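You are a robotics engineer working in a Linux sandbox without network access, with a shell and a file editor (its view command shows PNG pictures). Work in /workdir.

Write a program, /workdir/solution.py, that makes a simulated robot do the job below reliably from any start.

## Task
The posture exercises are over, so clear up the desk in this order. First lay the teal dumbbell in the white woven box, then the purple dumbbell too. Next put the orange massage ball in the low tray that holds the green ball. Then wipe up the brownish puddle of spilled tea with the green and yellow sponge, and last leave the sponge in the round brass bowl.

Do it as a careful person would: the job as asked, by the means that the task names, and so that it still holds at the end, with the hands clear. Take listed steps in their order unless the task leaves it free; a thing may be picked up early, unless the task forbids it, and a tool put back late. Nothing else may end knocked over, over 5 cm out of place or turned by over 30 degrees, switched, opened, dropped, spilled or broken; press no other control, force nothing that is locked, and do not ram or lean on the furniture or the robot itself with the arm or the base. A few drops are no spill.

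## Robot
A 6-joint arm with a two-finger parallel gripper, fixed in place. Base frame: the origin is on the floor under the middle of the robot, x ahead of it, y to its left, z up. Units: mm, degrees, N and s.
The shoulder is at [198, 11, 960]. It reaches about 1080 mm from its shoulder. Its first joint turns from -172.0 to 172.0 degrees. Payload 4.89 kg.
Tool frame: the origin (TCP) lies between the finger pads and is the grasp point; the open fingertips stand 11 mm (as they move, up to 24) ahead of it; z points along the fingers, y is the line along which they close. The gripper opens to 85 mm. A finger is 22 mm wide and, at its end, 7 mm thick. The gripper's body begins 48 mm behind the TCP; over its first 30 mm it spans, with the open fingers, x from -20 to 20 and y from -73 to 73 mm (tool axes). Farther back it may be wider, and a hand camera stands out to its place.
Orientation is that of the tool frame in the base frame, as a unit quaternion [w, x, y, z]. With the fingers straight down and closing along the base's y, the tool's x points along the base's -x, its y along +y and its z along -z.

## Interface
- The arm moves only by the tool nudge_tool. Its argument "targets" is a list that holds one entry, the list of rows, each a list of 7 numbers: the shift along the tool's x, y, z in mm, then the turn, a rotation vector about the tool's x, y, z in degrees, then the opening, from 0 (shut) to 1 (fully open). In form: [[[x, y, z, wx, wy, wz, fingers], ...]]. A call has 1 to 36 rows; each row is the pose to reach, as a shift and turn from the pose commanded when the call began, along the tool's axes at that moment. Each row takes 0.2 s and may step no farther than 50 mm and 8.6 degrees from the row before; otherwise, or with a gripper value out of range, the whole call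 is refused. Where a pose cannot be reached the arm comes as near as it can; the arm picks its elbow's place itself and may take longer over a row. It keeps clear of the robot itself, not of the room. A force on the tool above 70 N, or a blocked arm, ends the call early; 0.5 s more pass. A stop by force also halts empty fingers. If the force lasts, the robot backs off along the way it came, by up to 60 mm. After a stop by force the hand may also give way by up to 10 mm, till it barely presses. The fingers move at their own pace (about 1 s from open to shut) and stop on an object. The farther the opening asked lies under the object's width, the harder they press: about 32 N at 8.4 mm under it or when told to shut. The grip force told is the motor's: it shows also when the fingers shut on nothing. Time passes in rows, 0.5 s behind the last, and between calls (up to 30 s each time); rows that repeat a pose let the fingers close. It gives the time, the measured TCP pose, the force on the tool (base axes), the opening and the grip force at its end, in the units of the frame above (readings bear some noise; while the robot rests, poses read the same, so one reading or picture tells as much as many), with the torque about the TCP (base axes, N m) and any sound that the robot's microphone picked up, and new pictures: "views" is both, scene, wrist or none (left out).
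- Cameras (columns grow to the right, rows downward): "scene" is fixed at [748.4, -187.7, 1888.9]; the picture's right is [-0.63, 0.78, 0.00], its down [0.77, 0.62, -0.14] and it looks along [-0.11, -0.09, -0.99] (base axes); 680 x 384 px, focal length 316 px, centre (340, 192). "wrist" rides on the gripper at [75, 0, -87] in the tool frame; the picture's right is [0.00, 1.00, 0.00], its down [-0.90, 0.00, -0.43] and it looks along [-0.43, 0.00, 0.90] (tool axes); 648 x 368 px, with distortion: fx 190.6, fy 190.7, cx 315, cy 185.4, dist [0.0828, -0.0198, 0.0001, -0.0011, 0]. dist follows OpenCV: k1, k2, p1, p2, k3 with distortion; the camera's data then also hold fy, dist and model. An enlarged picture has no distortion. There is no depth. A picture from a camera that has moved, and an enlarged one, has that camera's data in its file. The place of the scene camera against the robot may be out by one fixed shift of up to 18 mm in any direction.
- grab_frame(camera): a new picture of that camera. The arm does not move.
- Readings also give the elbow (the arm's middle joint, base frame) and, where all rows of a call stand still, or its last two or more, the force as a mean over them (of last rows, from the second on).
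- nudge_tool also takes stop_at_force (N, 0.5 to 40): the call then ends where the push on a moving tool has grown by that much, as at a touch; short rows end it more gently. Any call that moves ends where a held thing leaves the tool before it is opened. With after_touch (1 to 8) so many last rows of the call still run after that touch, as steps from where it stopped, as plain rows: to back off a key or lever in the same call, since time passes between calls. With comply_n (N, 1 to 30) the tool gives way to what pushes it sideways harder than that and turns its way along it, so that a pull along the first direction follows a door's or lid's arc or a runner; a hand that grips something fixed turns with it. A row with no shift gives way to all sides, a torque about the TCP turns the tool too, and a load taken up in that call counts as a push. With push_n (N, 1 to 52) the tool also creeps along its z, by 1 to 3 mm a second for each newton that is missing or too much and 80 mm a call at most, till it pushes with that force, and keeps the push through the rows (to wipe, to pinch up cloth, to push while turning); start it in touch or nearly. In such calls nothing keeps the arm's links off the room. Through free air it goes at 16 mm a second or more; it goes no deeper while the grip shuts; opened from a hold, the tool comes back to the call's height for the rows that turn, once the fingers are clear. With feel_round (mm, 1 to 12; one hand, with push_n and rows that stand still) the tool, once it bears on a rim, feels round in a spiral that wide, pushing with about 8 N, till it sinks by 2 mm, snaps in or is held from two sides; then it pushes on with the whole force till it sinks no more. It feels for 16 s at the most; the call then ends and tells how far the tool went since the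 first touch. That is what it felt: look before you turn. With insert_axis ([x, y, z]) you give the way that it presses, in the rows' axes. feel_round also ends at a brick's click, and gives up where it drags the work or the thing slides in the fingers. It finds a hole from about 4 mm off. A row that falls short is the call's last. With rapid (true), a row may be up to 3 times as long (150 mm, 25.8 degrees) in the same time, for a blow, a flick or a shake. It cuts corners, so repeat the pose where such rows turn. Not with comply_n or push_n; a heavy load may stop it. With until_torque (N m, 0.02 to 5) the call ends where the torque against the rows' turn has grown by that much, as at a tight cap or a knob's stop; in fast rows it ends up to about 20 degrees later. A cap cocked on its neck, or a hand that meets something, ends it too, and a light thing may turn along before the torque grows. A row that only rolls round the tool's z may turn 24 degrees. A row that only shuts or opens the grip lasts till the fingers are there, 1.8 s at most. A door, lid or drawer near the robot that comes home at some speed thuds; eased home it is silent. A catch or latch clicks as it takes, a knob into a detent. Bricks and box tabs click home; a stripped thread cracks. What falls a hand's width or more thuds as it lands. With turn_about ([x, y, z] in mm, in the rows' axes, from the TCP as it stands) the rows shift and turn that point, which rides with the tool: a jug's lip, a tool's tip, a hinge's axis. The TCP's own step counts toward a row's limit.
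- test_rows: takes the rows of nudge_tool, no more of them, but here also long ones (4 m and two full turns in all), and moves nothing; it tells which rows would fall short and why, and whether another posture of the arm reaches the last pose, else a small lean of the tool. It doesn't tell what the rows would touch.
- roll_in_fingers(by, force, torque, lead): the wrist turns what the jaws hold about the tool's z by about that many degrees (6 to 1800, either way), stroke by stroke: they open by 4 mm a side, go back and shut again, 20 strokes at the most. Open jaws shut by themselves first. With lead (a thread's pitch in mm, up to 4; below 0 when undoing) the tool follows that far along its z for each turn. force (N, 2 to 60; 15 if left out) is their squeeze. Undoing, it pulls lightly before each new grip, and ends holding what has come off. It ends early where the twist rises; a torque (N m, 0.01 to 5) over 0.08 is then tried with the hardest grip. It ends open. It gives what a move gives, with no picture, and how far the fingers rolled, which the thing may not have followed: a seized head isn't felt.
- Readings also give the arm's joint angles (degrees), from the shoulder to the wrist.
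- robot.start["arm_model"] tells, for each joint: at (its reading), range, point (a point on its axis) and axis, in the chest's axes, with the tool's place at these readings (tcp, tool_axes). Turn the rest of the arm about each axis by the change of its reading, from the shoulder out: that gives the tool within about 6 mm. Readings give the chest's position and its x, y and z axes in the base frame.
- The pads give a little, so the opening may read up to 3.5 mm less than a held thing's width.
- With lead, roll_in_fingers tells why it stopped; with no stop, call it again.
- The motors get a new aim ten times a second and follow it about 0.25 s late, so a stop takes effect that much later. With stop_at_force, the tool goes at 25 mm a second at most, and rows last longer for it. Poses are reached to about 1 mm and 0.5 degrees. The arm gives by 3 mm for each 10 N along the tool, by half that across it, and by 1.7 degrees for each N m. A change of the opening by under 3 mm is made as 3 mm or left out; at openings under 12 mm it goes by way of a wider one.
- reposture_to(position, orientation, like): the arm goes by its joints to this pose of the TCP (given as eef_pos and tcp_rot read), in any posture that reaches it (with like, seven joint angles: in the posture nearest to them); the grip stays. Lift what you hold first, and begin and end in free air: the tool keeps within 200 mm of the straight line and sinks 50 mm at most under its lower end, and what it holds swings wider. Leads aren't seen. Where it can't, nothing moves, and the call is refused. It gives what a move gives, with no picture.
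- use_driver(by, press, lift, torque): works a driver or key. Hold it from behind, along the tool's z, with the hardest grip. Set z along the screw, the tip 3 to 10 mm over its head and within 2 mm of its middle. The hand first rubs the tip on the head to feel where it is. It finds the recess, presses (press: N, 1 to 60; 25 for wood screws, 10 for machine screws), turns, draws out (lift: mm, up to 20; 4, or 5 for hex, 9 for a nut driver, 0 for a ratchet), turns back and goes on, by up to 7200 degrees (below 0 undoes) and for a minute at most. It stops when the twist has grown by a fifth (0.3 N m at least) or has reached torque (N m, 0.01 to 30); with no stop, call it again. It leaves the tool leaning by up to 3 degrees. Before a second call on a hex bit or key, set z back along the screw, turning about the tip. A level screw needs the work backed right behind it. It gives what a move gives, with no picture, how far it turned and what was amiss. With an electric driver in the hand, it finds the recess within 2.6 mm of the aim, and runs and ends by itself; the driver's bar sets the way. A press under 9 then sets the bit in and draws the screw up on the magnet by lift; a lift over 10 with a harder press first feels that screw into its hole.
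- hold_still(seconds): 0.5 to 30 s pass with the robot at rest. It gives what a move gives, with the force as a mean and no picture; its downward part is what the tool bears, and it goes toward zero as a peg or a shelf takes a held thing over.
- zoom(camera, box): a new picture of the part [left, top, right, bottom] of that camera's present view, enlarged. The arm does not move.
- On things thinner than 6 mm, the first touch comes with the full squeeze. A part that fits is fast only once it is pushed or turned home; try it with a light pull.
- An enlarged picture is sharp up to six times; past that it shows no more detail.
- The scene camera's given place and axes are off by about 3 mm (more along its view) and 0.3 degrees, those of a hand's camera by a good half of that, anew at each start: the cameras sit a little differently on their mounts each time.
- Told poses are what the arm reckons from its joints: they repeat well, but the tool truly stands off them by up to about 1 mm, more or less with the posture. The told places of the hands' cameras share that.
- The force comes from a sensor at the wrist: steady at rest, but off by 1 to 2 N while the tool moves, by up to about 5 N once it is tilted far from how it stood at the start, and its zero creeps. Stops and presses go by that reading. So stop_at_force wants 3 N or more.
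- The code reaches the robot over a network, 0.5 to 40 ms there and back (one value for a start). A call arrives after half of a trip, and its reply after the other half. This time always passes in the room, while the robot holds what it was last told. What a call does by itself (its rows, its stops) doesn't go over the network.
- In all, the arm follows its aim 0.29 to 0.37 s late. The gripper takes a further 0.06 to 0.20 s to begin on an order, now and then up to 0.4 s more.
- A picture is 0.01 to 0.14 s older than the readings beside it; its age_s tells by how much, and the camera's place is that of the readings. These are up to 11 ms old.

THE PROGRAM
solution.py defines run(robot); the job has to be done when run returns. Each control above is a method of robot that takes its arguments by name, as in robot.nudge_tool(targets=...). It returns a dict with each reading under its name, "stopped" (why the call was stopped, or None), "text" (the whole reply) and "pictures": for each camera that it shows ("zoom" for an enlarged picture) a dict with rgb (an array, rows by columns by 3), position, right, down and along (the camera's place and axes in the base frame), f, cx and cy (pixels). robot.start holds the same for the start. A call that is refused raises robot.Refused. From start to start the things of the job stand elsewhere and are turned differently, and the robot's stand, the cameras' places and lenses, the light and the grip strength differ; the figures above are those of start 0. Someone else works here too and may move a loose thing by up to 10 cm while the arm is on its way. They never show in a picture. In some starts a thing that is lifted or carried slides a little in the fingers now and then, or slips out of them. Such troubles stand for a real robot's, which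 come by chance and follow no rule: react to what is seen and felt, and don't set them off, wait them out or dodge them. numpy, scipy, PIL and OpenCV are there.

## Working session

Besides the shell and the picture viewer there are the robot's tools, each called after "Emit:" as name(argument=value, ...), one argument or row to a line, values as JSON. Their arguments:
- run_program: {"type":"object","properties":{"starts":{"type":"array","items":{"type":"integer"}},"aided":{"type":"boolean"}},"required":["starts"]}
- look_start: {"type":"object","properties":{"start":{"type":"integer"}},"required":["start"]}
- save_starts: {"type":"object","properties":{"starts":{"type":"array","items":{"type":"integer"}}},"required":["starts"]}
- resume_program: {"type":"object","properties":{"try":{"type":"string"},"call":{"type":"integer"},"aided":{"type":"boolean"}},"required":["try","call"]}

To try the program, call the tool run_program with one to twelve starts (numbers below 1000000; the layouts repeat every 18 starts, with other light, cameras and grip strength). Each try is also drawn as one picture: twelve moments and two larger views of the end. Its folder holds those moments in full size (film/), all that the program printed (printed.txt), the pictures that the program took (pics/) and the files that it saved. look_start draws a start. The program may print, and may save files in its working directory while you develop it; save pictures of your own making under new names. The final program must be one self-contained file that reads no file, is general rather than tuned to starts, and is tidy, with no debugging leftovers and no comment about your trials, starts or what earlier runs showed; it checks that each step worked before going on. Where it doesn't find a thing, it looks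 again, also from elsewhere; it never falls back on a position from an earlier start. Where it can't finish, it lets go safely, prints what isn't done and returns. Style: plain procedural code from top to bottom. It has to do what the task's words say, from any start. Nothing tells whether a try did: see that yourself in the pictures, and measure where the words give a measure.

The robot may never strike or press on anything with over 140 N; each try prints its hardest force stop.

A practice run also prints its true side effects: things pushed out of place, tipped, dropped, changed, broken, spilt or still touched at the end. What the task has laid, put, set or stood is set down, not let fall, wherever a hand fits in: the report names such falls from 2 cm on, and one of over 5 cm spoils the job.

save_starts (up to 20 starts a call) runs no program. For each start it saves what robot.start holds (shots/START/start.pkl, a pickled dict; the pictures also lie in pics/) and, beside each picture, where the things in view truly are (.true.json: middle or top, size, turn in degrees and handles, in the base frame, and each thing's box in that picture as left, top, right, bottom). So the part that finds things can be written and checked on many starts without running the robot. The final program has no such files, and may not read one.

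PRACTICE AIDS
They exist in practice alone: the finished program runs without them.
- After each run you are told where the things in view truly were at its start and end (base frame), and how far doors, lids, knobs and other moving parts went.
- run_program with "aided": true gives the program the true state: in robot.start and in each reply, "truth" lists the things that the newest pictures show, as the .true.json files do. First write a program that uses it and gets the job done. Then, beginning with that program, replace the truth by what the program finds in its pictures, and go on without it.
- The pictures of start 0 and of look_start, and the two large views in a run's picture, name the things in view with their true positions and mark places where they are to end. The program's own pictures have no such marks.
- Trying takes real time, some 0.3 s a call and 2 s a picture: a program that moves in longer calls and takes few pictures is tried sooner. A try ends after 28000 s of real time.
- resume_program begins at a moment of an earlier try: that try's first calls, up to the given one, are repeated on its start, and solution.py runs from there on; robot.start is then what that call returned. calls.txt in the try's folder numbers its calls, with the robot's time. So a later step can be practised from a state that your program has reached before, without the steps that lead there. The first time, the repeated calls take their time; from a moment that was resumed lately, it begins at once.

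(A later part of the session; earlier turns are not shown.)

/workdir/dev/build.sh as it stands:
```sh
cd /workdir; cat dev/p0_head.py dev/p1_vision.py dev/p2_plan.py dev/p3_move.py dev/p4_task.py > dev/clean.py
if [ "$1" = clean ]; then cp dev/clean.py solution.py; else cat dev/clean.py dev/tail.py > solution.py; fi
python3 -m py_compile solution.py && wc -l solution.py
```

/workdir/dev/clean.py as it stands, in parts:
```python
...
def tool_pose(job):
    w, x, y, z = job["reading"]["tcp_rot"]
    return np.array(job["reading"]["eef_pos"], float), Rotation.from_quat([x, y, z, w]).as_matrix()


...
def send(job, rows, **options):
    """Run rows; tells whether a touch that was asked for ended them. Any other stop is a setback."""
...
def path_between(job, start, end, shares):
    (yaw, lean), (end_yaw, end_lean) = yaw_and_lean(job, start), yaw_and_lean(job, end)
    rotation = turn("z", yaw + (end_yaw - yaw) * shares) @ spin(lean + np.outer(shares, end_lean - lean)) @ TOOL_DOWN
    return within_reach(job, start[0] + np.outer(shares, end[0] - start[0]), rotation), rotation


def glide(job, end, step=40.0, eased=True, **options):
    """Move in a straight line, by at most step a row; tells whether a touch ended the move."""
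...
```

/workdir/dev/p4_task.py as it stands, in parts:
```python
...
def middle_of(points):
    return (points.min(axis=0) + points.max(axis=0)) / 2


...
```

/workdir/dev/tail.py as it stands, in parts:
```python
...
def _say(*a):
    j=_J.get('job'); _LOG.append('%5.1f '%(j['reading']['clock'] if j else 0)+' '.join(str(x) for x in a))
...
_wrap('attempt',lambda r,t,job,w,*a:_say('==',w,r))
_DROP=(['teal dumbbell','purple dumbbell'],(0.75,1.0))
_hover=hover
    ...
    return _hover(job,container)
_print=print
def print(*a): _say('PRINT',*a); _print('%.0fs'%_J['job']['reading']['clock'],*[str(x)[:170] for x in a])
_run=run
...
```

```bash
cd /workdir; cat dev/p4_task.py
```

```text
# ---------------------------------------------------------------- looking

def scene_view(job, around=None, half=0.0):
    """A view from the scene camera, corrected for its shift; enlarged if around is given."""
    if around is None:
        picture = job["robot"].grab_frame(camera="scene")["pictures"]["scene"]
    else:
        whole = job["scene"]
        rows, columns = whole["seen"].shape
        size = half * whole["f"] / ((around - whole["position"]) @ whole["along"])
        u, v = np.clip(project(whole, around), size, [columns - size, rows - size])
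        box = [int(max(u - size, 0)), int(max(v - size, 0)), int(u + size), int(v + size)]
        picture = job["robot"].zoom(camera="scene", box=box)["pictures"]["zoom"]
    view = prepare(picture)
    view["position"] += job["scene_shift"]
    return view


def wrist_view(job):
    """A view from the hand camera, corrected for its shift, without the hand and what it holds."""
    view = prepare(job["robot"].grab_frame(camera="wrist")["pictures"]["wrist"])
    view["position"] += job["wrist_shift"] * tool_pose(job)[1][:, 2]
    hide_hand(view, tool_pose(job), job["reading"]["finger_gap"])
    if job["held"]:
        measure_held(job, view)
    return view


def centred(grasp):
    """The grasp with the thing in the middle between the fingers, where they draw it."""
    closing = grasp[1][:, 1]
    return grasp[0] - closing * (grasp[0] @ closing), grasp[1]


def measure_held(job, view):
    """See how the held thing now sits in the fingers, then mark it as hiding what lies behind it."""
    name, tool = job["held"], tool_pose(job)
    slack = {"dumbbell": (6, 3, 6, 4, 4, 0), "ball": (6, 3, 6, 0, 0, 0), "sponge": (6, 0, 0, 0, 0, 0)}
    found = track_loose(view, name, held_pose(job), slack[LOOSE[name]["shape"]], tool[1])
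    if found["quality"] > 0.8:
        job["grasp"] = centred(grasp_of(tool, found["pose"]))
    hidden = grow(found["mask"], 4)
    if name == "sponge":
        hidden |= silhouette(view, convex_parts(name), found["pose"], 12)
    view["seen"] = view["seen"] & ~hidden


def match_loose(job, view, name, near, radius):
    """The best match for a loose thing that lies flat on the desk or in a container, or None."""
    found = find_loose(view, name, job["desk"], near, radius)
    if found and container_of(job, found["pose"][0]):
        return find_loose(view, name, level_at(job, found["pose"][0]), found["pose"][0], 60) or found
    return found


def locate_loose(job, view, name, near, radius):
    """Update a loose thing's pose from a view; tells whether it was seen well."""
    found = match_loose(job, view, name, near, radius)
    close = found and np.linalg.norm(found["pose"][0] - view["position"]) < 400
    if close and LOOSE[name]["shape"] == "dumbbell" and found["quality"] < 0.9:
        found = find_aslant(view, name, job["desk"], found)
    if not found or found["quality"] < 0.5:
        return False
    job["things"][name] = found["pose"]
    return True


def locate_container(job, view, name, near, radius, last_yaw=None):
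    """Update a container's pose from a view; tells whether it was seen well."""
    if view["position"][2] < job["desk"] + CONTAINERS[name]["rim"] + 45:
        return False
    green = job["things"].get("green ball") if name == "tray" and last_yaw is None else None
    found = find_container(view, name, job["desk"], near, radius, last_yaw, green and green[0])
    if not found or found["quality"] < CONTAINERS[name]["least_match"] or found["share"] < 0.35:
        return False
    job["things"][name] = found["pose"]
    return True


def follow_container(job, view, name):
    """Look for a container round its last place; returns how far it has moved, or None if it isn't seen well."""
    centre, axes = job["things"][name]
    if not locate_container(job, view, name, centre, 125, heading(axes)):
        return None
    change = job["things"][name][0] - centre
    if np.linalg.norm(change) > 15:
        for other, (position, rotation) in job["things"].items():
            if other in LOOSE and rim_offset(name, (position - centre) @ axes) < -8:
                job["things"][other] = (position + change, rotation)
    return np.linalg.norm(change)


def follow_others(job, view, wanted=None):
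    """Follow up the loose things near the hand camera. They may be partly hidden, so only plain news counts."""
    for name, before in list(job["things"].items()):
        if name in LOOSE and name != wanted and np.linalg.norm(before[0][:2] - view["position"][:2]) < 330:
            found = match_loose(job, view, name, before[0], 150)
            if found and found["share"] > 0.6:
                moved = np.linalg.norm(found["pose"][0] - before[0]) > 15
                if found["quality"] > (0.75 if moved else 0.9):
                    job["things"][name] = found["pose"]


def follow_loose(job, view, name):
    """Look for a loose thing round its last place, and at those near it; tells whether it was seen well."""
    follow_others(job, view, name)
    return locate_loose(job, view, name, job["things"][name][0], 150)


def desk_middle(job):
    return job["arm"]["base"] + [650, -150, 0]


def survey(job):
    """Find everything anew with the scene camera."""
    park(job)
    job["scene"] = view = scene_view(job)
    job["things"] = {}
    for name in ("box", "bowl"):
        locate_container(job, view, name, desk_middle(job), 750)
    for name in LOOSE:
        locate_loose(job, view, name, desk_middle(job), 750)
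    if "green ball" in job["things"]:
        green = job["things"]["green ball"][0]
        locate_container(job, scene_view(job, green, 190), "tray", green, 80)


def look_from_above(job, place, height):
    """A view from the hand camera, held as nearly over a place as the arm can; what is held stays over the desk."""
    place = np.append(place[:2], job["desk"] + height)
    rotation = turn("z", np.arange(0, 360, 15)) @ facing_outward(job, place)
    position = place - rotation[..., 0] * (105 if job["held"] else 75)
    spare, _, last = posture(job, position, rotation)
    cost = 0.1 * np.maximum(-spare, 0) + np.where(np.abs(last) > 160, np.inf, 0)
    if job["held"]:
        cost += detour(job, position, rotation) + 0.05 * np.maximum(110 - room_to_edge(job["edges"], position), 0)
    else:
        cost += 0.01 * np.abs(last)
    travel(job, (within_reach(job, position[cost.argmin()], rotation[cost.argmin()]), rotation[cost.argmin()]))
    return wrist_view(job)


def search_views(job):
    """Views from the hand camera over all of the desk that is in reach."""
    for height, bearing in itertools.product((330, 240), (-18, 10, -46)):
        yield look_from_above(job, job["arm"]["base"] + turn("z", bearing) @ [690, 0, 0], height)


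def make_known(job, names):
    """Look from other places for those of the things that the survey missed."""
    views = search_views(job)
    while missing := [name for name in names if name not in job["things"]]:
        view = next(views, None)
        if view is None:
            raise RuntimeError(f"the {missing[0]} is nowhere to be seen")
        for name in missing:
            if name in LOOSE:
                locate_loose(job, view, name, view["position"], 450)
            elif name != "tray":
                locate_container(job, view, name, view["position"], 400)
            elif "green ball" in job["things"] or locate_loose(job, view, "green ball", view["position"], 450):
                locate_container(job, view, name, job["things"]["green ball"][0], 80)


def calibrate(job):
    """Measure the desk's height and the shifts of both cameras on things that both of them see."""
    rough = {name: job["things"][name] for name in LOOSE if name in job["things"] and name != "green ball"}
    if len(rough) < 2:
        return
    view = look_from_above(job, np.mean([pose[0] for pose in rough.values()], axis=0) + [45, 0, 0], 280)
    rises = []
    for name, pose in rough.items():
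        found = find_loose(view, name, job["desk"], pose[0], 60) if LOOSE[name]["shape"] == "dumbbell" else None
        if found and found["quality"] > 0.7 and found["share"] > 0.85:
            free = fit_outline(view, convex_parts(name), found["mask"], found["pose"], (30, 30, 30, 0, 0, 10))
            rises.append(free[0][2] - found["pose"][0][2])
    if rises:
        # The camera's mount accounts for a few mm; beyond that, the desk stands higher or lower.
        job["wrist_shift"] = np.clip(np.mean(rises), -8, 8)
        job["desk"] += np.mean(rises) - job["wrist_shift"]
        view["position"] -= job["wrist_shift"] * UP
    matches = [(find_loose(view, name, job["desk"], pose[0], 60), pose) for name, pose in rough.items()]
    shifts = [found["pose"][0] - pose[0] for found, pose in matches if found and found["quality"] > 0.7]
    if len(shifts) >= 2:
        change = np.median(shifts, axis=0)
        job["scene_shift"] = job["scene_shift"] + change
        job["scene"]["position"] += change
        job["things"] = {name: (pose[0] + change, pose[1]) for name, pose in job["things"].items()}


def refine_wrist_shift(job, view, name):
    """A dumbbell that lies flat on the desk, seen close up, tells where along the tool the hand camera sits."""
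    pose = job["things"][name]
    if LOOSE[name]["shape"] == "dumbbell" and abs(pose[0][2] - job["desk"] - LOOSE[name]["rest"]) < 1:
        found = track_loose(view, name, pose, (30, 30, 30, 0, 0, 10), np.eye(3))
        if found["quality"] > 0.94:
            job["wrist_shift"] = np.clip(job["wrist_shift"] + found["pose"][0][2] - pose[0][2], -8, 8)


# ---------------------------------------------------------------- taking and laying down

def backed_off(pose, distance):
    return pose[0] - distance * pose[1][:, 2], pose[1]


def line_up(job, name, container):
    """Bring the open hand before a thing and measure it; returns a grasp that also suits the container."""
    plan = plan_grasp(job, name, container)
    for _ in range(6):
        if plan:
            job["opening"] = float(plan[1])
            travel(job, backed_off(plan[0], APPROACH))
            view = wrist_view(job)
        else:
            job["opening"] = FULL_GAP
            view = look_from_above(job, job["things"][name][0], 215)
        inside = container_of(job, job["things"][name][0])
        if inside:
            follow_container(job, view, inside)
        if not follow_loose(job, view, name):
            raise RuntimeError(f"the {name} is not where it was")
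        had_plan, plan = plan, plan_grasp(job, name, container, 5 if plan else 1)
        if plan and is_at(job, backed_off(plan[0], APPROACH), 12, 5):
            job["opening"] = float(plan[1])
            return plan[0]
        if not plan and not had_plan:
            break
    raise RuntimeError(f"there is no room or reach to grasp the {name}")


def is_unmoved(job, view, name):
    measured = job["things"][name]
    found = track_loose(view, name, measured, (15, 15, 0, 0, 0, 8), np.eye(3))
    change = (found["pose"][0] - measured[0]) @ tool_pose(job)[1]
    return found["quality"] > 0.55 and np.linalg.norm(change * [1, 1.5, 0.5]) < 10


def close_in(job, name, pose):
    """Move in to a grasp, looking on the way; tells whether the thing is still where it was measured."""
    glide(job, backed_off(pose, 70), 20)
    view = wrist_view(job)
    if not is_unmoved(job, view, name):
        return False
    refine_wrist_shift(job, view, name)
    if glide(job, pose, 5, eased=False, stop_at_force=7):
        raise RuntimeError(f"the hand touched something on its way to the {name}")
    return is_unmoved(job, wrist_view(job), name)


def take(job, name, container):
    """Grasp a thing and lift it."""
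    for _ in range(4):
        pose = line_up(job, name, container)
        if close_in(job, name, pose):
            break
        glide(job, backed_off(pose, APPROACH), 20)
    else:
        raise RuntimeError(f"the {name} keeps changing its place")
    gap = job["opening"]
    set_fingers(job, SPONGE_SQUEEZE if name == "sponge" else 0)
    position, rotation = grasp_of(tool_pose(job), job["things"].pop(name))
    if LOOSE[name]["shape"] == "ball":
        position, rotation = TOOL_DOWN @ rotation.T @ position, TOOL_DOWN
    if name == "sponge":
        position = position + SPONGE_SAG * UP
    job.update(held=name, grasp=centred((position, rotation)), origin=tool_pose(job))
    if not grip_is_full(job):
        job["held"] = None
        set_fingers(job, gap)
        raise RuntimeError(f"the fingers missed the {name}")
    job["laid"].discard(name)
    shift(job, 30 * UP, 10)
    shift(job, 60 * UP)


def hover(job, container):
    """Carry the held thing over the container and measure both again; returns the tool's pose for laying it down."""
    name, lift = job["held"], hover_lift(container) * UP

    def plan(inertia):
        spots = resting_spots(job, name, container)
        cost, pose = plan_set_down(job, name, container, spots, job["grasp"], inertia)
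        if cost > HOPELESS:
            raise RuntimeError(f"there is no room or reach for the {name} in the {container}")
        return pose

    position, rotation = plan(1)
    for _ in range(3):
        travel(job, (position + lift, rotation))
        over = position
        for rise in (0, 60, 60):
            if rise:
                shift(job, rise * UP)
            view = wrist_view(job)
            moved = follow_container(job, view, container)
            follow_others(job, view)
            if moved is not None and moved < 15:
                break
        if moved is None:
            raise RuntimeError(f"the {container} is not where it was")
        position, rotation = plan(12)
        if np.linalg.norm(position - over) < 40:
            break
    travel(job, (position + lift, rotation))
    return position, rotation


def lower(job, container, position, rotation):
    """Lower the held thing till it touches; tells whether it now rests on the container's floor."""
    force = 6 if container == "box" else 3
    touched = glide(job, (position + 20 * UP, rotation), 5, eased=False, stop_at_force=force + 2)
    if not touched:
        touched = glide(job, (position - 18 * UP, rotation), 2, eased=False, stop_at_force=force)
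    moved = follow_container(job, wrist_view(job), container) or 0
    spheres = body_spheres(job["held"])
    lowest = (placed(spheres, *held_pose(job))[:, 2] - spheres[:, 3]).min()
    return touched and moved < 15 and lowest < job["desk"] + CONTAINERS[container]["floor"] + 12


def let_go(job):
    name, pose = job["held"], held_pose(job)
    job["held"] = None
    job["things"][name] = pose
    set_fingers(job, release_gap(name))
    shift(job, -RELEASE_BACK_OFF * tool_pose(job)[1][:, 2], 10)


def lies_in(job, name, container):
    return name in job["things"] and container_of(job, job["things"][name][0]) == container


def lay_in(job, container):
    """Set the held thing down inside the container, and see that it lies there."""
    name = job["held"]
    for _ in range(3):
        position, rotation = hover(job, container)
        if lower(job, container, position, rotation):
            break
        glide(job, (position + hover_lift(container) * UP, rotation), 25)
    else:
        raise RuntimeError(f"the {name} does not come to rest in the {container}")
    let_go(job)
    job["laid"].add(name)
    shift(job, (hover_lift(container) + 20) * UP)
    view = wrist_view(job)
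    follow_container(job, view, container)
    if not follow_loose(job, view, name) or not lies_in(job, name, container):
        raise RuntimeError(f"the {name} is not seen in the {container}")


def is_put_away(job, name, container):
    """Whether a thing lies in the container and was set down there; one that slipped in may lie badly."""
    return name in job["laid"] and lies_in(job, name, container)


def put_away(job, name, container):
    make_known(job, [container] if job["held"] else [container, name])
    if not is_put_away(job, name, container):
        if not job["held"]:
            take(job, name, container)
        lay_in(job, container)


def put_back(job):
    """Set the held thing down where it was taken from."""
    position, rotation = job["origin"]
    travel(job, (position + 100 * UP, rotation))
    if not glide(job, (position - 20 * UP, rotation), 4, eased=False, stop_at_force=4):
        raise RuntimeError(f"the {job['held']} finds nothing to rest on")
    let_go(job)


def recover(job):
    """After a setback: set down what is still held, and draw the hand up into free air."""
    for _ in range(4):
        try:
            rest(job, 2)
            if job["held"] and grip_is_full(job):
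                shift(job, max(job["desk"] + 130 - tool_pose(job)[0][2], 0) * UP)
                put_back(job)
            job["held"] = None
            position, rotation = tool_pose(job)
            if position[2] < job["desk"] + 70:
                shift(job, -RELEASE_BACK_OFF * rotation[:, 2], 10)
            shift(job, max(job["desk"] + 205 - tool_pose(job)[0][2], 0) * UP)
            return
        except (RuntimeError, job["robot"].Refused) as setback:
            print("While drawing back:", setback)


# ---------------------------------------------------------------- wiping

def middle_of(points):
    return (points.min(axis=0) + points.max(axis=0)) / 2


def locate_tea(job):
    """Find the puddle, with the scene camera or else with the hand camera."""
    for view in itertools.chain([job["scene"]], search_views(job)):
        wet = find_puddle(view, job["desk"], desk_middle(job), 700)
        if wet is not None:
            job.update(wet=wet, wiped=wet, edges=desk_edges(job["scene"], job["desk"], middle_of(wet)))
            return
    raise RuntimeError("the puddle is nowhere to be seen")


def tea_left(job, view):
    """The places near the wiped ones at which this view still shows tea."""
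    left = [np.empty((0, 2))]
    for patch in tan_patches(view, job["desk"], middle_of(job["wiped"]), np.ptp(job["wiped"], axis=0).max() / 2 + 110, 1.25):
        middle = patch["points"].mean(axis=0)
        on_desk = room_to_edge(job["edges"], middle) > 8 and not container_of(job, np.append(middle, job["desk"]))
        if patch["pale_share"] > 0.75 and on_desk and np.linalg.norm(job["wiped"] - middle, axis=1).min() < 70:
            left.append(patch["points"])
    return np.vstack(left)


def wipe_stroke(job, rotation, start, end):
    """Press the sponge on the desk at start and draw it to end."""
    offset, tool = rotation @ job["grasp"][0], rotation @ job["grasp"][1]
    travel(job, (start + offset + 85 * UP, tool))
    glide(job, (start + offset + 22 * UP, tool), 20)
    rest(job, 0.5)
    unloaded = job["reading"]["force"][2]
    fingers = np.vstack(hand_parts(SPONGE_SQUEEZE)[:2])
    lowest = job["desk"] + 5 - (fingers[:, :3] @ tool[2] - fingers[:, 3]).min()
    glide(job, (np.append((start + offset)[:2], lowest), tool), 2.5, eased=False, stop_at_force=4)
    for _ in range(4):
        rest(job, 0.5)
        missing = WIPING_FORCE - (job["reading"]["force"][2] - unloaded)
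        deeper = min(missing, 3, tool_pose(job)[0][2] - lowest)
        if deeper < 0.7:
            break
        shift(job, -deeper * UP)
    if missing > WIPING_FORCE - 2:
        raise RuntimeError("the sponge does not bear on the desk")
    shift(job, end - start, 5, eased=False)
    shift(job, 90 * UP)


def wipe_up(job):
    """Wipe, look and wipe again, till the whole place has had two passes and no tea is seen."""
    if job["wet"] is None:
        locate_tea(job)
    if is_wiped(job):
        return
    make_known(job, ["bowl", "sponge"])
    take(job, "sponge", "bowl")
    direction = None
    for _ in range(6):
        view = look_from_above(job, middle_of(job["wiped"]), 230)
        for name in ("bowl", "tray"):
            if name in job["things"] and np.linalg.norm(job["things"][name][0][:2] - view["position"][:2]) < 300:
                follow_container(job, view, name)
        follow_others(job, view)
        job["wet"] = np.vstack([tea_left(job, view), job["wet"]])
        if not len(job["wet"]):
            return
        job["wiped"] = np.vstack([job["wiped"], job["wet"]])
        plan = plan_strokes(job, job["wet"], direction)
        if plan is None:
            raise RuntimeError("the puddle is out of reach")
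        rotation, direction, strokes = plan
        for start, end in strokes:
            wipe_stroke(job, rotation, start, end)
        job["passes"] += 1
        job["wet"] = job["wiped"] if job["passes"] < 2 else np.empty((0, 2))
    raise RuntimeError("some tea stays on the desk")


def is_wiped(job):
    """Whether the wiping was carried through and the scene camera's last view shows no tea."""
    return job["wet"] is not None and not len(job["wet"]) and len(tea_left(job, job["scene"])) < 100


# ---------------------------------------------------------------- the job

def attempt(job, words, step, *arguments):
    """Do one step; after each setback draw back, look at everything anew and try again."""
    setbacks = []
    while len(setbacks) < 7 and not any(setbacks.count(setback) > 3 for setback in setbacks):
        try:
            if setbacks:
                survey(job)
            step(job, *arguments)
            return
        except (RuntimeError, job["robot"].Refused) as setback:
            print(f"{words}: {setback}")
            setbacks.append(str(setback))
            recover(job)


def run(robot):
    job = dict(robot=robot, reading=robot.start, arm=arm_geometry(robot.start), opening=FULL_GAP, held=None,
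               desk=USUAL_DESK_HEIGHT, scene_shift=np.zeros(3), wrist_shift=0.0, edges=[], things={}, laid=set(),
               wet=None, passes=0)
    steps = [("lay the teal dumbbell in the box", put_away, is_put_away, "teal dumbbell", "box"),
             ("lay the purple dumbbell in the box", put_away, is_put_away, "purple dumbbell", "box"),
             ("put the orange ball in the tray", put_away, is_put_away, "orange ball", "tray"),
             ("wipe up the tea", wipe_up, is_wiped),
             ("leave the sponge in the bowl", put_away, is_put_away, "sponge", "bowl")]
    attempt(job, "look over the desk", survey)
    attempt(job, "measure the cameras", calibrate)
    for _ in range(2):
        for words, step, _, *arguments in steps:
            attempt(job, words, step, *arguments)
        attempt(job, "look over the desk", survey)
        undone = [words for words, _, holds, *arguments in steps if not holds(job, *arguments)]
        if not undone:
            break
    print("Not done: " + "; ".join(undone) if undone else "Done.")
```

```bash
cd /workdir; ls runs/013_start1; cat runs/013_start1/printed.txt; grep -n -v -E " track| cont " runs/013_start1/log.txt | head -120
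```

```text
calls.txt
film
film.png
log.txt
pics
printed.txt
solution.py
views.pkl
49s lay the teal dumbbell in the box: the teal dumbbell is no longer between the fingers
322s Done.
3:  3.5 #2  loose teal dumbbell q 0.92 s 0.98 [ 662.3 -231.6  747.5] err [-4.7 -7.6 -0.5] -0.1 tilt 0 
4:  3.5 #2  loose purple dumbbell q 0.90 s 0.96 [ 744.4 -375.3  741. ] err [-5.6 -6.3  0. ] -0.2 tilt 0 
5:  3.5 #2  loose orange ball q 0.89 s 1.08 [795.1 -78.  746.5] err [ -5.9 -10.    0.5] 
6:  3.5 #2  loose green ball q 0.88 s 1.09 [ 917.7 -248.1  746.5]  
7:  3.5 #2  loose sponge q 0.98 s 1.06 [641.9 -95.3 731. ] err [-3.1 -8.3  0. ] -0.2 tilt 0 
9:  3.5 == look over the desk None
10:  9.5 calib [5.1 8.1 0. ] 715.0 wrist -3.5
11:  9.5 == measure the cameras None
12:  9.5 plan grasp teal dumbbell at [ 668.5 -223.4  753.4] lean 10 j6 -37 spare 234 58.0 1.5s
13: 13.4 #7  loose purple dumbbell q 0.96 s 0.63 [ 751.8 -367.2  741. ] err [1.8 1.8 0. ] -0.0 tilt 0 
14: 13.4 #7  loose orange ball -
15: 13.4 #7  loose green ball -
16: 13.4 #7  loose sponge q 0.97 s 1.03 [644.  -86.8 731. ] err [-1.   0.2  0. ] 0.4 tilt 0 
17: 13.4 #7  loose teal dumbbell q 0.95 s 0.95 [ 667.2 -222.7  747.5] err [ 0.2  1.3 -0.5] 0.5 tilt 0 
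18: 13.4 plan grasp teal dumbbell at [ 668.2 -222.5  753.4] lean 10 j6 -38 spare 235 58.0 0.6s
19: 13.4 TRUTH MOVED teal dumbbell [ 667. -224.  748.] -> [ 680. -273.  748.]
21: 17.9 plan grasp teal dumbbell at [ 668.2 -222.5  753.4] lean 10 j6 -38 spare 235 58.0 1.1s
22: 17.9 #11  loose purple dumbbell q 0.96 s 0.65 [ 751.7 -367.   741. ] err [1.7 2.  0. ] 0.1 tilt 0 
23: 17.9 #11  loose orange ball -
24: 17.9 #11  loose green ball -
25: 17.9 #11  loose sponge q 0.97 s 1.03 [643.8 -87.  731. ] err [-1.2 -0.   0. ] 0.2 tilt 0 
26: 17.9 #11  loose teal dumbbell q 0.96 s 0.83 [ 680.5 -271.3  747.5] err [ 0.5  1.7 -0.5] 0.0 tilt 0 
27: 17.9 plan grasp teal dumbbell at [ 681.3 -270.1  753.3] lean 14 j6 -41 spare 231 58.0 0.9s
28: 21.2 #13  loose purple dumbbell q 0.96 s 0.64 [ 751.6 -367.6  741. ] err [1.6 1.4 0. ] -0.2 tilt 0 
29: 21.2 #13  loose orange ball -
30: 21.2 #13  loose green ball -
31: 21.2 #13  loose sponge q 0.97 s 1.02 [643.6 -86.9 731. ] err [-1.4  0.1  0. ] 0.4 tilt 0 
32: 21.2 #13  loose teal dumbbell q 0.96 s 0.95 [ 680.3 -271.8  747.5] err [ 0.3  1.2 -0.5] -0.1 tilt 0 
33: 21.2 plan grasp teal dumbbell at [ 681.1 -270.6  753.3] lean 14 j6 -41 spare 231 58.0 0.7s
36: 23.9 wrist -4.2
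38: 29.8 #18 fingers 0 28.9 21.8 F [2.4, -2.3, 1.4] [681.3, -271.3, 754.4]
39: 45.4 PRINT practice drop of teal dumbbell at 0.95 [ 715.  -532.9  916.8]
40: 45.4 TRUTH MOVED box [ 720. -600.  782.] -> [ 724. -582.  782.]
41: 48.8 PRINT lay the teal dumbbell in the box: the teal dumbbell is no longer between the fingers
44: 57.2 #29  loose teal dumbbell q 0.93 s 0.98 [ 721.6 -516.8  756. ] err [-0.4  3.2  0. ] -0.3 tilt 0 
45: 57.2 #29  loose purple dumbbell q 0.91 s 0.96 [ 749.6 -367.5  741. ] err [-0.4  1.5  0. ] -0.2 tilt 0 
46: 57.2 #29  loose orange ball q 0.88 s 1.09 [800.2 -69.9 746.5] err [-0.8 -1.9  0.5] 
47: 57.2 #29  loose green ball q 0.88 s 1.10 [ 922.9 -240.   746.5] err [-0.1 -2.  -5.5] 
48: 57.2 #29  loose sponge q 0.99 s 1.05 [647.2 -86.8 731. ] err [2.2 0.2 0. ] -0.3 tilt 0 
50: 57.2 plan grasp teal dumbbell at [ 720.5 -517.   761.9] lean 10 j6 120 spare 108 58.0 0.6s
52: 64.0 #32  loose purple dumbbell q 0.62 s 0.92 [ 748.9 -368.2  741. ] err [-1.1  0.8  0. ] 0.5 tilt 0 
53: 64.0 #32  loose green ball -
54: 64.0 #32  loose teal dumbbell q 0.96 s 0.93 [ 720.8 -519.4  756. ] err [-1.2  0.6  0. ] 0.2 tilt 0 
55: 64.0 plan grasp teal dumbbell at [ 719.8 -519.6  761.9] lean 10 j6 119 spare 106 58.0 0.5s
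57: 66.5 wrist -4.2
59: 72.4 #37 fingers 0 28.9 21.2 F [1.0, -1.2, 0.1] [719.5, -520.2, 761.6]
61: 80.3 #42  held teal dumbbell in tool [ 0.3 -0.   7.1] pitch -8.6 roll -0.4 err [-0.9 -0.4 -0.5] 0.2 tilt 0 gap 28.9 21.9 F [-0.1, -0.2, -19.9]
63: 80.3 #42  loose purple dumbbell q 0.54 s 0.93 [ 749.2 -368.3  741. ] err [-0.8  0.7  0. ] 0.5 tilt 0 
64: 80.3 #42  loose green ball -
65: 87.9 #45 STOP stopped in row 14: the force on the tool changed by as much as was asked; the commanded pose now lies on the row's line, as far al [720.2, -527.2, 762.0] F [1.1, -1.0, -16.3] gap 28.9 22.0
67: 91.3 #46  held teal dumbbell in tool [-0.   0.   7.6] pitch -8.1 roll 0.3 err [-0.6 -0.2 -1.5] -0.1 tilt 0 gap 28.9 22.0 F [1.1, -1.0, -16.3]
68: 91.3 #46 touch True at [ 719.9 -527.4  762.5] lean 9 j6 131 spare 101 dz -0.5 F [1.1, -1.0, -16.3]
69: 94.3 #47 fingers 46 46.4 0.1 F [0.1, -0.2, 0.0] [720.2, -527.2, 762.0]
71: 99.3 #50  loose purple dumbbell q 0.80 s 0.94 [ 749.2 -367.3  741. ] err [-0.8  1.7  0. ] 0.3 tilt 0 
72: 99.3 #50  loose green ball q 0.89 s 0.45 [ 923.2 -234.6  752.5] err [0.2 3.4 0.5] 
73: 99.3 #50  loose teal dumbbell q 0.96 s 0.92 [ 721.8 -526.6  756. ] err [-0.2  0.4  0. ] -0.0 tilt 0 
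74: 99.3 == lay the teal dumbbell in the box None
75: 99.3 plan grasp purple dumbbell at [ 749.4 -363.   753.2] lean 20 j6 143 spare 179 58.0 0.8s
76:102.9 #52  loose orange ball -
77:102.9 #52  loose green ball -
78:102.9 #52  loose sponge q 0.98 s 0.76 [642.8 -87.1 731. ] err [-2.2 -0.1  0. ] 0.0 tilt 0 
79:102.9 #52  loose teal dumbbell -
80:102.9 #52  loose purple dumbbell q 0.97 s 0.91 [ 749.8 -367.9  741. ] err [-0.2  1.1  0. ] 0.2 tilt 0 
81:102.9 plan grasp purple dumbbell at [ 749.5 -363.4  753.2] lean 20 j6 142 spare 179 58.0 0.6s
84:105.6 wrist -3.9
86:111.5 #57 fingers 0 28.9 21.8 F [0.5, -2.3, 2.2] [749.4, -364.0, 753.7]
88:119.8 #62  held purple dumbbell in tool [-0.2 -0.  13.1] pitch -0.2 roll 22.0 err [-0.7 -0.3  0.6] 0.5 tilt 10 gap 28.9 22.2 F [0.3, -0.2, -10.0]
90:119.8 #62  loose teal dumbbell q 0.98 s 0.93 [ 721.1 -526.7  756. ] err [-0.9  0.3  0. ] -0.0 tilt 0 
91:127.5 #65 STOP stopped in row 13: the force on the tool changed by as much as was asked; the commanded pose now lies on the row's line, as far al [724.3, -637.1, 764.3] F [-0.1, 0.6, -6.6] gap 28.9 21.5
93:130.5 #66  held purple dumbbell in tool [-0.9  0.  12.7] pitch -1.4 roll 20.3 err [-0.9  0.3  0.9] -0.5 tilt 9 gap 28.9 21.5 F [-0.1, 0.6, -6.6]
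94:130.5 #66 touch True at [ 724.1 -637.2  761.5] lean 11 j6 113 spare 37 dz 2.8 F [-0.1, 0.6, -6.6]
95:132.6 #67 fingers 46 46.4 0.1 F [-0.3, 0.1, 0.0] [724.3, -637.2, 764.3]
97:137.6 #70  loose teal dumbbell q 0.97 s 0.95 [ 721.2 -526.5  756. ] err [-0.8  0.5  0. ] 0.1 tilt 0 
98:137.6 #70  loose purple dumbbell q 0.93 s 0.92 [ 723.9 -634.8  749.5] err [-0.1  1.2  0.5] 0.6 tilt 0 
99:137.6 == lay the purple dumbbell in the box None
100:137.6 plan grasp orange ball at [800.2 -69.9 750.5] lean 0 j6 139 spare 177 85.0 0.2s
101:143.3 #72  loose green ball q 0.97 s 1.03 [ 922.8 -237.2  752.5] err [-0.2  0.8  0.5] 
102:143.3 #72  loose sponge q 0.97 s 1.04 [645.8 -87.7 731. ] err [ 0.8 -0.7  0. ] 0.3 tilt 0 
103:143.3 #72  loose orange ball q 0.95 s 1.04 [801.  -67.7 746.5] err [0.  0.3 0.5] 
104:143.3 plan grasp orange ball at [801.  -67.7 750.5] lean 0 j6 142 spare 176 85.0 0.2s
106:145.5 wrist -3.9
108:151.4 #77 fingers 0 58.8 20.3 F [-0.3, -0.1, -0.7] [801.0, -67.6, 750.3]
110:160.3 #81  held orange ball in tool [-1.2  0.   6.6] pitch 0.0 roll -0.0 err [ 0.8 -1.  -1.4] gap 58.8 20.5 F [-0.1, 0.6, -1.2]
112:160.3 #81  loose green ball -
113:160.3 #81  loose sponge -
114:165.4 #84 STOP stopped in row 15: the force on the tool changed by as much as was asked; the commanded pose now lies on the row's line, as far al [920.3, -160.7, 755.4] F [-0.6, 0.6, 0.3] gap 58.8 20.7
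116:168.9 #85  held orange ball in tool [ 0.4 -0.   5.6] pitch -0.0 roll -0.0 err [ 0.   0.6 -0.2] gap 58.8 20.7 F [-0.6, 0.6, 0.3]
118:168.9 #85 touch True at [ 919.9 -160.9  759.1] lean 0 j6 24 spare 44 dz -3.7 F [-0.6, 0.6, 0.3]
119:171.1 #86 fingers 72 72.4 0.1 F [-0.6, 0.6, -0.3] [920.3, -160.6, 755.4]
121:175.2 #89  loose green ball q 0.97 s 0.99 [ 923.2 -237.6  752.5] err [0.2 0.4 0.5] 
122:175.2 #89  loose sponge -
123:175.2 #89  loose orange ball q 0.97 s 1.04 [ 920.3 -159.2  752.5] err [0.3 1.8 0.5] 
124:175.2 == put the orange ball in the tray None
125:175.2 edges [(array([0., 1.]), np.float64(197.30000000000018)), (array([-1.,  0.]), np.float64(-586.35))]
126:175.2 plan grasp sponge at [643.3 -87.  750.7] lean 10 j6 -5 spare 376 85.0 0.1s
127:179.2 #91  loose sponge q 0.96 s 1.04 [643.9 -85.9 731. ] err [-1.1  1.1  0. ] 0.2 tilt 0 
128:179.2 plan grasp sponge at [641.4 -85.2 750.7] lean 10 j6 -5 spare 378 85.0 0.1s
130:181.2 wrist -3.9
132:187.5 #96 fingers 37.0 40.8 7.8 F [-0.9, -0.4, 4.7] [641.3, -85.7, 752.6]
134:194.5 #100  held sponge in tool [ 1.7 -0.  27.6] pitch -9.9 roll -0.1 err [0.2 1.9 0.7] 2.4 tilt 0 gap 40.0 6.2 F [-0.8, 0.4, -0.7]
136:194.5 #100  loose orange ball q 0.95 s 1.05 [ 919.2 -158.1  752.5] err [-0.8  2.9  0.5] 
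137:194.5 #100 tea left mm2 5892.12 [706.7  46.5]
138:194.5 strokes 4688 15 2 [651.7   1.1 767.7  32.2 632.8  51.2 754.   83.6]
139:199.6 #104 STOP stopped in row 14: the force on the tool changed by as much as was asked; the commanded pose now lies on the row's line, as far al [651.2, 4.1, 755.4] F [0.2, -0.3, 3.3] gap 40.4 6.8
140:217.8 #113 stroke done [767.0, 35.0, 837.6] 6.0
141:223.8 #118 STOP stopped in row 13: the force on the tool changed by as much as was asked; the commanded pose now lies on the row's line, as far al [632.2, 54.0, 756.4] F [-0.9, 0.2, 2.9] gap 40.4 6.5
142:242.1 #127 stroke done [752.8, 86.8, 839.9] 5.0
144:246.8 #129  held sponge in tool [ 1.3  0.  27.6] pitch -9.9 roll -0.1 err [-1.1 -1.1  0.9] 1.8 tilt 0 gap 40.0 5.9 F [0.4, 0.1, -0.4]
146:246.8 #129  loose orange ball q 0.96 s 1.04 [ 921.2 -160.2  752.5] err [1.2 0.8 0.5] 
147:246.8 #129 tea left mm2 0.0 
148:246.8 strokes 5599 285 2 [661.6 109.2 700.  -34.1 701.9 120.  740.3 -23.3]
149:252.1 #133 STOP stopped in row 13: the force on the tool changed by as much as was asked; the commanded pose now lies on the row's line, as far al [658.4, 108.0, 756.0] F [-0.3, 0.0, 2.7] gap 40.4 6.7
150:271.2 #142 stroke done [696.8, -34.8, 838.6] 5.6
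151:276.2 #146 STOP stopped in row 13: the force on the tool changed by as much as was asked; the commanded pose now lies on the row's line, as far al [698.7, 118.8, 756.3] F [0.5, 0.0, 2.1] gap 40.4 6.2
152:293.2 #153 stroke done [736.3, -23.7, 840.6] 5.5
154:296.7 #155  held sponge in tool [ 0.7 -0.  27.6] pitch -9.9 roll -0.1 err [-1.   1.3  0.4] 2.2 tilt 0 gap 40.0 6.1 F [0.5, 0.7, -1.3]
157:296.7 #155  loose orange ball -
158:296.7 #155 tea left mm2 0.0 
159:296.7 == wipe up the tea None
161:299.8 #157  held sponge in tool [ 2.8  0.  27.6] pitch -9.9 roll -0.1 err [-3.   1.9 -0.6] 0.4 tilt 0 gap 40.0 5.1 F [-0.2, -0.4, 0.1]
```

```bash
cd /workdir; cat dev/sum.sh; sh dev/sum.sh 013 | cut -c1-200 | head -100
```

```text
cd /workdir; for d in runs/$1_start*; do echo "--- $d"; grep -E 'PRINT|MOVED|SHORT|touch False|track|ASLANT|Traceback' $d/log.txt | cut -c1-170 | grep -vE 'track .* q (0\.[89]|1\.0)|PRINT Done' ; done
--- runs/013_start1
 13.4 TRUTH MOVED teal dumbbell [ 667. -224.  748.] -> [ 680. -273.  748.]
 16.0 #9  track teal dumbbell q 0.00 [0. 0. 0.] err [-12.8  50.3  -0.5] -3.5 tilt 0
 45.4 PRINT practice drop of teal dumbbell at 0.95 [ 715.  -532.9  916.8]
 45.4 TRUTH MOVED box [ 720. -600.  782.] -> [ 724. -582.  782.]
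 48.8 PRINT lay the teal dumbbell in the box: the teal dumbbell is no longer between the fingers
--- runs/013_start10
 34.8 PRINT practice drop of teal dumbbell at 0.87 [ 675.3 -616.7  916.3]
 34.8 TRUTH MOVED box [ 675. -726.  782.] -> [ 661. -720.  782.]
 38.1 PRINT lay the teal dumbbell in the box: the teal dumbbell is no longer between the fingers
--- runs/013_start2
 32.1 PRINT practice drop of teal dumbbell at 0.92 [ 669.5 -470.5  916.6]
 34.6 PRINT lay the teal dumbbell in the box: the teal dumbbell is no longer between the fingers
101.5 PRINT lay the purple dumbbell in the box: stopped in row 4: the held thing left the tool; the commanded pose is now the measured one
--- runs/013_start29
 32.2 PRINT practice drop of teal dumbbell at 0.98 [ 669.9 -490.9  915.9]
 35.6 PRINT lay the teal dumbbell in the box: the teal dumbbell is no longer between the fingers
--- runs/013_start3
 29.6 PRINT practice drop of teal dumbbell at 0.89 [ 672.4 -465.2  916.3]
 29.6 TRUTH MOVED box [ 670. -550.  782.] -> [ 638. -562.  782.]
 32.0 PRINT lay the teal dumbbell in the box: the teal dumbbell is no longer between the fingers
--- runs/013_start4
 54.7 TRUTH MOVED purple dumbbell [ 632. -270.  741.] -> [ 716. -254.  741.]
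 57.8 PRINT lay the purple dumbbell in the box: the hand touched something on its way to the purple dumbbell
 90.7 PRINT practice drop of purple dumbbell at 0.96 [ 675.7 -502.   909.6]
 93.1 PRINT lay the purple dumbbell in the box: the purple dumbbell is no longer between the fingers
```

```bash
cd /workdir; python3 - <<'E'
s=open('dev/tail.py').read()
s=s.replace("_DROP=(['teal dumbbell','purple dumbbell'],(0.75,1.0))","_DROP=(['orange ball'],(0.0,0.6))\n_DROP_SPONGE=True")
s=s.replace("_print=print\n","""_take=take
def take(job,name,container):
    _take(job,name,container)
    if _DROP_SPONGE and name=='sponge' and not _J.get('dropped_sponge'):
        _J['dropped_sponge']=1
        rng=np.random.default_rng(int(abs(job['robot'].start['eef_pos'][0])*10)+1); f=rng.uniform(0,0.8)
        here=tool_pose(job); end=(np.append(middle_of(job['wiped']),job['desk']+230),here[1])
        P,Rs=path_between(job,here,end,np.array([f])); glide(job,(P[0],Rs[0])); _say('PRINT practice drop of',name,'at %.2f'%f,P[0])
        old=job['opening']; job['opening']=85.
        try: send(job,np.zeros((5,6)))
        finally: job['opening']=old
        send(job,np.zeros((5,6)))
_print=print
""")
open('dev/tail.py','w').write(s)
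E
sh dev/build.sh
```

```text
1501 solution.py
```

Emit:
run_program(
  starts=[0,5,7,9,12,16],
  aided=true,
)

```text
start 0: the program ran to its end; ended at 341 s after 178 calls; force stops 0; side effects: none; picture: runs/014_start0/film.png
truly, at the start (base frame, mm): dumbbell middle [673.0, -210.0, 748.0], turned 10.0 degrees; woven box middle [669.0, -585.0, 782.0], turned -86.0 degrees; dumbbell middle [702.0, -370.0, 741.0], turned -9.0 degrees; massage ball middle [776.0, -96.0, 746.0], turned 72.0 degrees; ball tray top [905.0, -188.0, 721.0], turned -85.0 degrees; sponge middle [636.0, -99.0, 731.0]; medium metal bowl middle [859.0, 85.0, 748.0], turned 33.0 degrees
truly, at the end (base frame, mm): dumbbell middle [667.0, -531.0, 756.0], turned 4.0 degrees; woven box middle [671.0, -585.0, 782.0], turned -86.0 degrees; dumbbell middle [673.0, -634.0, 749.0], turned -11.0 degrees; massage ball middle [901.0, -152.0, 752.0], turned 142.0 degrees; ball tray top [905.0, -188.0, 721.0], turned -85.0 degrees; sponge middle [861.0, 83.0, 747.0]; medium metal bowl middle [859.0, 85.0, 748.0], turned 33.0 degrees
truly, parts that move: timer dial turns from 0 (shut) to 270 (open) degrees: 0 at the start, 0 to 0 on the way, 0 at the end; start key slides from 0 (shut) to 2 (open) mm: -0 at the start, -0 to -0 on the way, -0 at the end
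116s put the orange ball in the tray: the orange ball is no longer between the fingers
184s wipe up the tea: the sponge is no longer between the fingers
340s Done.

start 5: the program ran to its end; ended at 332 s after 176 calls; force stops 0; side effects: none; picture: runs/014_start5/film.png
truly, at the start (base frame, mm): dumbbell middle [665.0, -173.0, 748.0], turned 173.0 degrees; woven box middle [620.0, -550.0, 782.0], turned -90.0 degrees; dumbbell middle [647.0, -306.0, 741.0], turned -6.0 degrees; massage ball middle [702.0, 19.0, 746.0], turned 102.0 degrees; sponge middle [574.0, -38.0, 731.0]; medium metal bowl middle [866.0, 187.0, 748.0], turned -2.0 degrees
truly, at the end (base frame, mm): dumbbell middle [621.0, -498.0, 756.0], turned 179.0 degrees; woven box middle [620.0, -550.0, 782.0], turned -90.0 degrees; dumbbell middle [628.0, -589.0, 749.0], turned 1.0 degrees; massage ball middle [858.0, -82.0, 752.0], turned 102.0 degrees; ball tray top [860.0, -120.0, 721.0], turned -90.0 degrees; sponge middle [869.0, 185.0, 746.0]; medium metal bowl middle [866.0, 187.0, 748.0], turned -2.0 degrees
truly, parts that move: timer dial turns from 0 (shut) to 270 (open) degrees: 0 at the start, 0 to 0 on the way, 0 at the end; start key slides from 0 (shut) to 2 (open) mm: -0 at the start, -0 to -0 on the way, -0 at the end
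109s put the orange ball in the tray: the orange ball is no longer between the fingers
176s wipe up the tea: the sponge is no longer between the fingers
330s Done.

start 7: the program ran to its end; ended at 340 s after 177 calls; force stops 0; side effects: none; picture: runs/014_start7/film.png
truly, at the start (base frame, mm): dumbbell middle [699.0, -211.0, 748.0], turned 168.0 degrees; woven box middle [670.0, -550.0, 782.0], turned -90.0 degrees; dumbbell middle [660.0, -320.0, 741.0], turned 0.0 degrees; massage ball middle [777.0, -103.0, 746.0], turned 100.0 degrees; ball tray top [902.0, -74.0, 721.0], turned 94.0 degrees; sponge middle [650.0, -26.0, 731.0]; medium metal bowl middle [925.0, 170.0, 748.0], turned 107.0 degrees
truly, at the end (base frame, mm): dumbbell middle [671.0, -497.0, 756.0], turned 179.0 degrees; woven box middle [670.0, -550.0, 782.0], turned -90.0 degrees; dumbbell middle [679.0, -579.0, 749.0], turned 0.0 degrees; massage ball middle [903.0, -109.0, 752.0], turned 169.0 degrees; ball tray top [902.0, -74.0, 721.0], turned 94.0 degrees; sponge middle [927.0, 169.0, 746.0]; medium metal bowl middle [925.0, 170.0, 748.0], turned 107.0 degrees
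truly, parts that move: timer dial turns from 0 (shut) to 270 (open) degrees: 0 at the start, 0 to 0 on the way, 0 at the end; start key slides from 0 (shut) to 2 (open) mm: -0 at the start, -0 to -0 on the way, -0 at the end
110s put the orange ball in the tray: the orange ball is no longer between the fingers
178s wipe up the tea: the sponge is no longer between the fingers
339s Done.

start 9: the program ran to its end; ended at 353 s after 181 calls; force stops 0; side effects: none; picture: runs/014_start9/film.png
truly, at the start (base frame, mm): dumbbell middle [694.0, -173.0, 748.0], turned 174.0 degrees; woven box middle [670.0, -550.0, 782.0], turned -90.0 degrees; dumbbell middle [660.0, -320.0, 741.0], turned 0.0 degrees; massage ball middle [737.0, -34.0, 746.0], turned -126.0 degrees; ball tray top [910.0, -120.0, 721.0], turned -90.0 degrees; sponge middle [577.0, -48.0, 731.0]; medium metal bowl middle [879.0, 156.0, 748.0], turned 55.0 degrees
truly, at the end (base frame, mm): dumbbell middle [669.0, -598.0, 756.0], turned 179.0 degrees; woven box middle [670.0, -550.0, 782.0], turned -90.0 degrees; dumbbell middle [678.0, -517.0, 749.0], turned -2.0 degrees; massage ball middle [909.0, -84.0, 752.0], turned -112.0 degrees; ball tray top [910.0, -120.0, 721.0], turned -90.0 degrees; sponge middle [880.0, 155.0, 746.0]; medium metal bowl middle [879.0, 156.0, 748.0], turned 55.0 degrees
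truly, parts that move: timer dial turns from 0 (shut) to 270 (open) degrees: 0 at the start, 0 to 0 on the way, 0 at the end; start key slides from 0 (shut) to 2 (open) mm: -0 at the start, -0 to -0 on the way, -0 at the end
121s put the orange ball in the tray: the orange ball is no longer between the fingers
190s wipe up the tea: the sponge is no longer between the fingers
352s Done.

start 12: the program ran to its end; ended at 352 s after 184 calls; force stops 0; side effects: none; picture: runs/014_start12/film.png
truly, at the start (base frame, mm): dumbbell middle [702.0, -228.0, 748.0], turned -172.0 degrees; woven box middle [720.0, -550.0, 782.0], turned -90.0 degrees; dumbbell middle [710.0, -320.0, 741.0], turned 0.0 degrees; massage ball middle [833.0, -87.0, 746.0], turned 111.0 degrees; ball tray top [960.0, -120.0, 721.0], turned -90.0 degrees; sponge middle [638.0, -63.0, 731.0]; medium metal bowl middle [1063.0, 160.0, 748.0], turned -172.0 degrees
truly, at the end (base frame, mm): dumbbell middle [721.0, -496.0, 756.0], turned 180.0 degrees; woven box middle [720.0, -550.0, 782.0], turned -90.0 degrees; dumbbell middle [722.0, -576.0, 749.0], turned 2.0 degrees; massage ball middle [959.0, -82.0, 752.0], turned 88.0 degrees; ball tray top [960.0, -120.0, 721.0], turned -90.0 degrees; sponge middle [1067.0, 161.0, 746.0]; medium metal bowl middle [1063.0, 160.0, 748.0], turned -172.0 degrees
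truly, parts that move: timer dial turns from 0 (shut) to 270 (open) degrees: 0 at the start, 0 to 0 on the way, 0 at the end; start key slides from 0 (shut) to 2 (open) mm: -0 at the start, -0 to -0 on the way, -0 at the end
119s put the orange ball in the tray: the orange ball is no longer between the fingers
190s wipe up the tea: the sponge is no longer between the fingers
350s Done.

start 16: the program ran to its end; ended at 602 s after 293 calls; force stops 0; side effects: massage ball on the floor; massage ball was dropped, not set down; picture: runs/014_start16/film.png
truly, at the start (base frame, mm): dumbbell middle [620.0, -165.0, 748.0], turned -177.0 degrees; woven box middle [620.0, -550.0, 782.0], turned -90.0 degrees; dumbbell middle [596.0, -313.0, 741.0], turned -145.0 degrees; massage ball middle [673.0, -24.0, 746.0], turned 92.0 degrees; ball tray top [828.0, -152.0, 721.0], turned 104.0 degrees; sponge middle [531.0, -21.0, 731.0]; medium metal bowl middle [844.0, 133.0, 748.0], turned -13.0 degrees
truly, at the end (base frame, mm): dumbbell middle [620.0, -499.0, 756.0], turned 180.0 degrees; woven box middle [620.0, -550.0, 782.0], turned -90.0 degrees; dumbbell middle [628.0, -578.0, 749.0], turned -180.0 degrees; ball tray top [829.0, -152.0, 721.0], turned 103.0 degrees; sponge middle [845.0, 131.0, 746.0]; medium metal bowl middle [844.0, 133.0, 748.0], turned -13.0 degrees
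truly, parts that move: timer dial turns from 0 (shut) to 270 (open) degrees: 0 at the start, 0 to 0 on the way, 0 at the end; start key slides from 0 (shut) to 2 (open) mm: -0 at the start, -0 to -0 on the way, -0 at the end
110s put the orange ball in the tray: the orange ball is no longer between the fingers
149s put the orange ball in the tray: the orange ball is nowhere to be seen
186s put the orange ball in the tray: the orange ball is nowhere to be seen
224s put the orange ball in the tray: the orange ball is nowhere to be seen
262s put the orange ball in the tray: the orange ball is nowhere to be seen
289s wipe up the tea: the sponge is no longer between the fingers
480s put the orange ball in the tray: the orange ball is nowhere to be seen
518s put the orange ball in the tray: the orange ball is nowhere to be seen
556s put the orange ball in the tray: the orange ball is nowhere to be seen
593s put the orange ball in the tray: the orange ball is nowhere to be seen
601s Not done: put the orange ball in the tray
```

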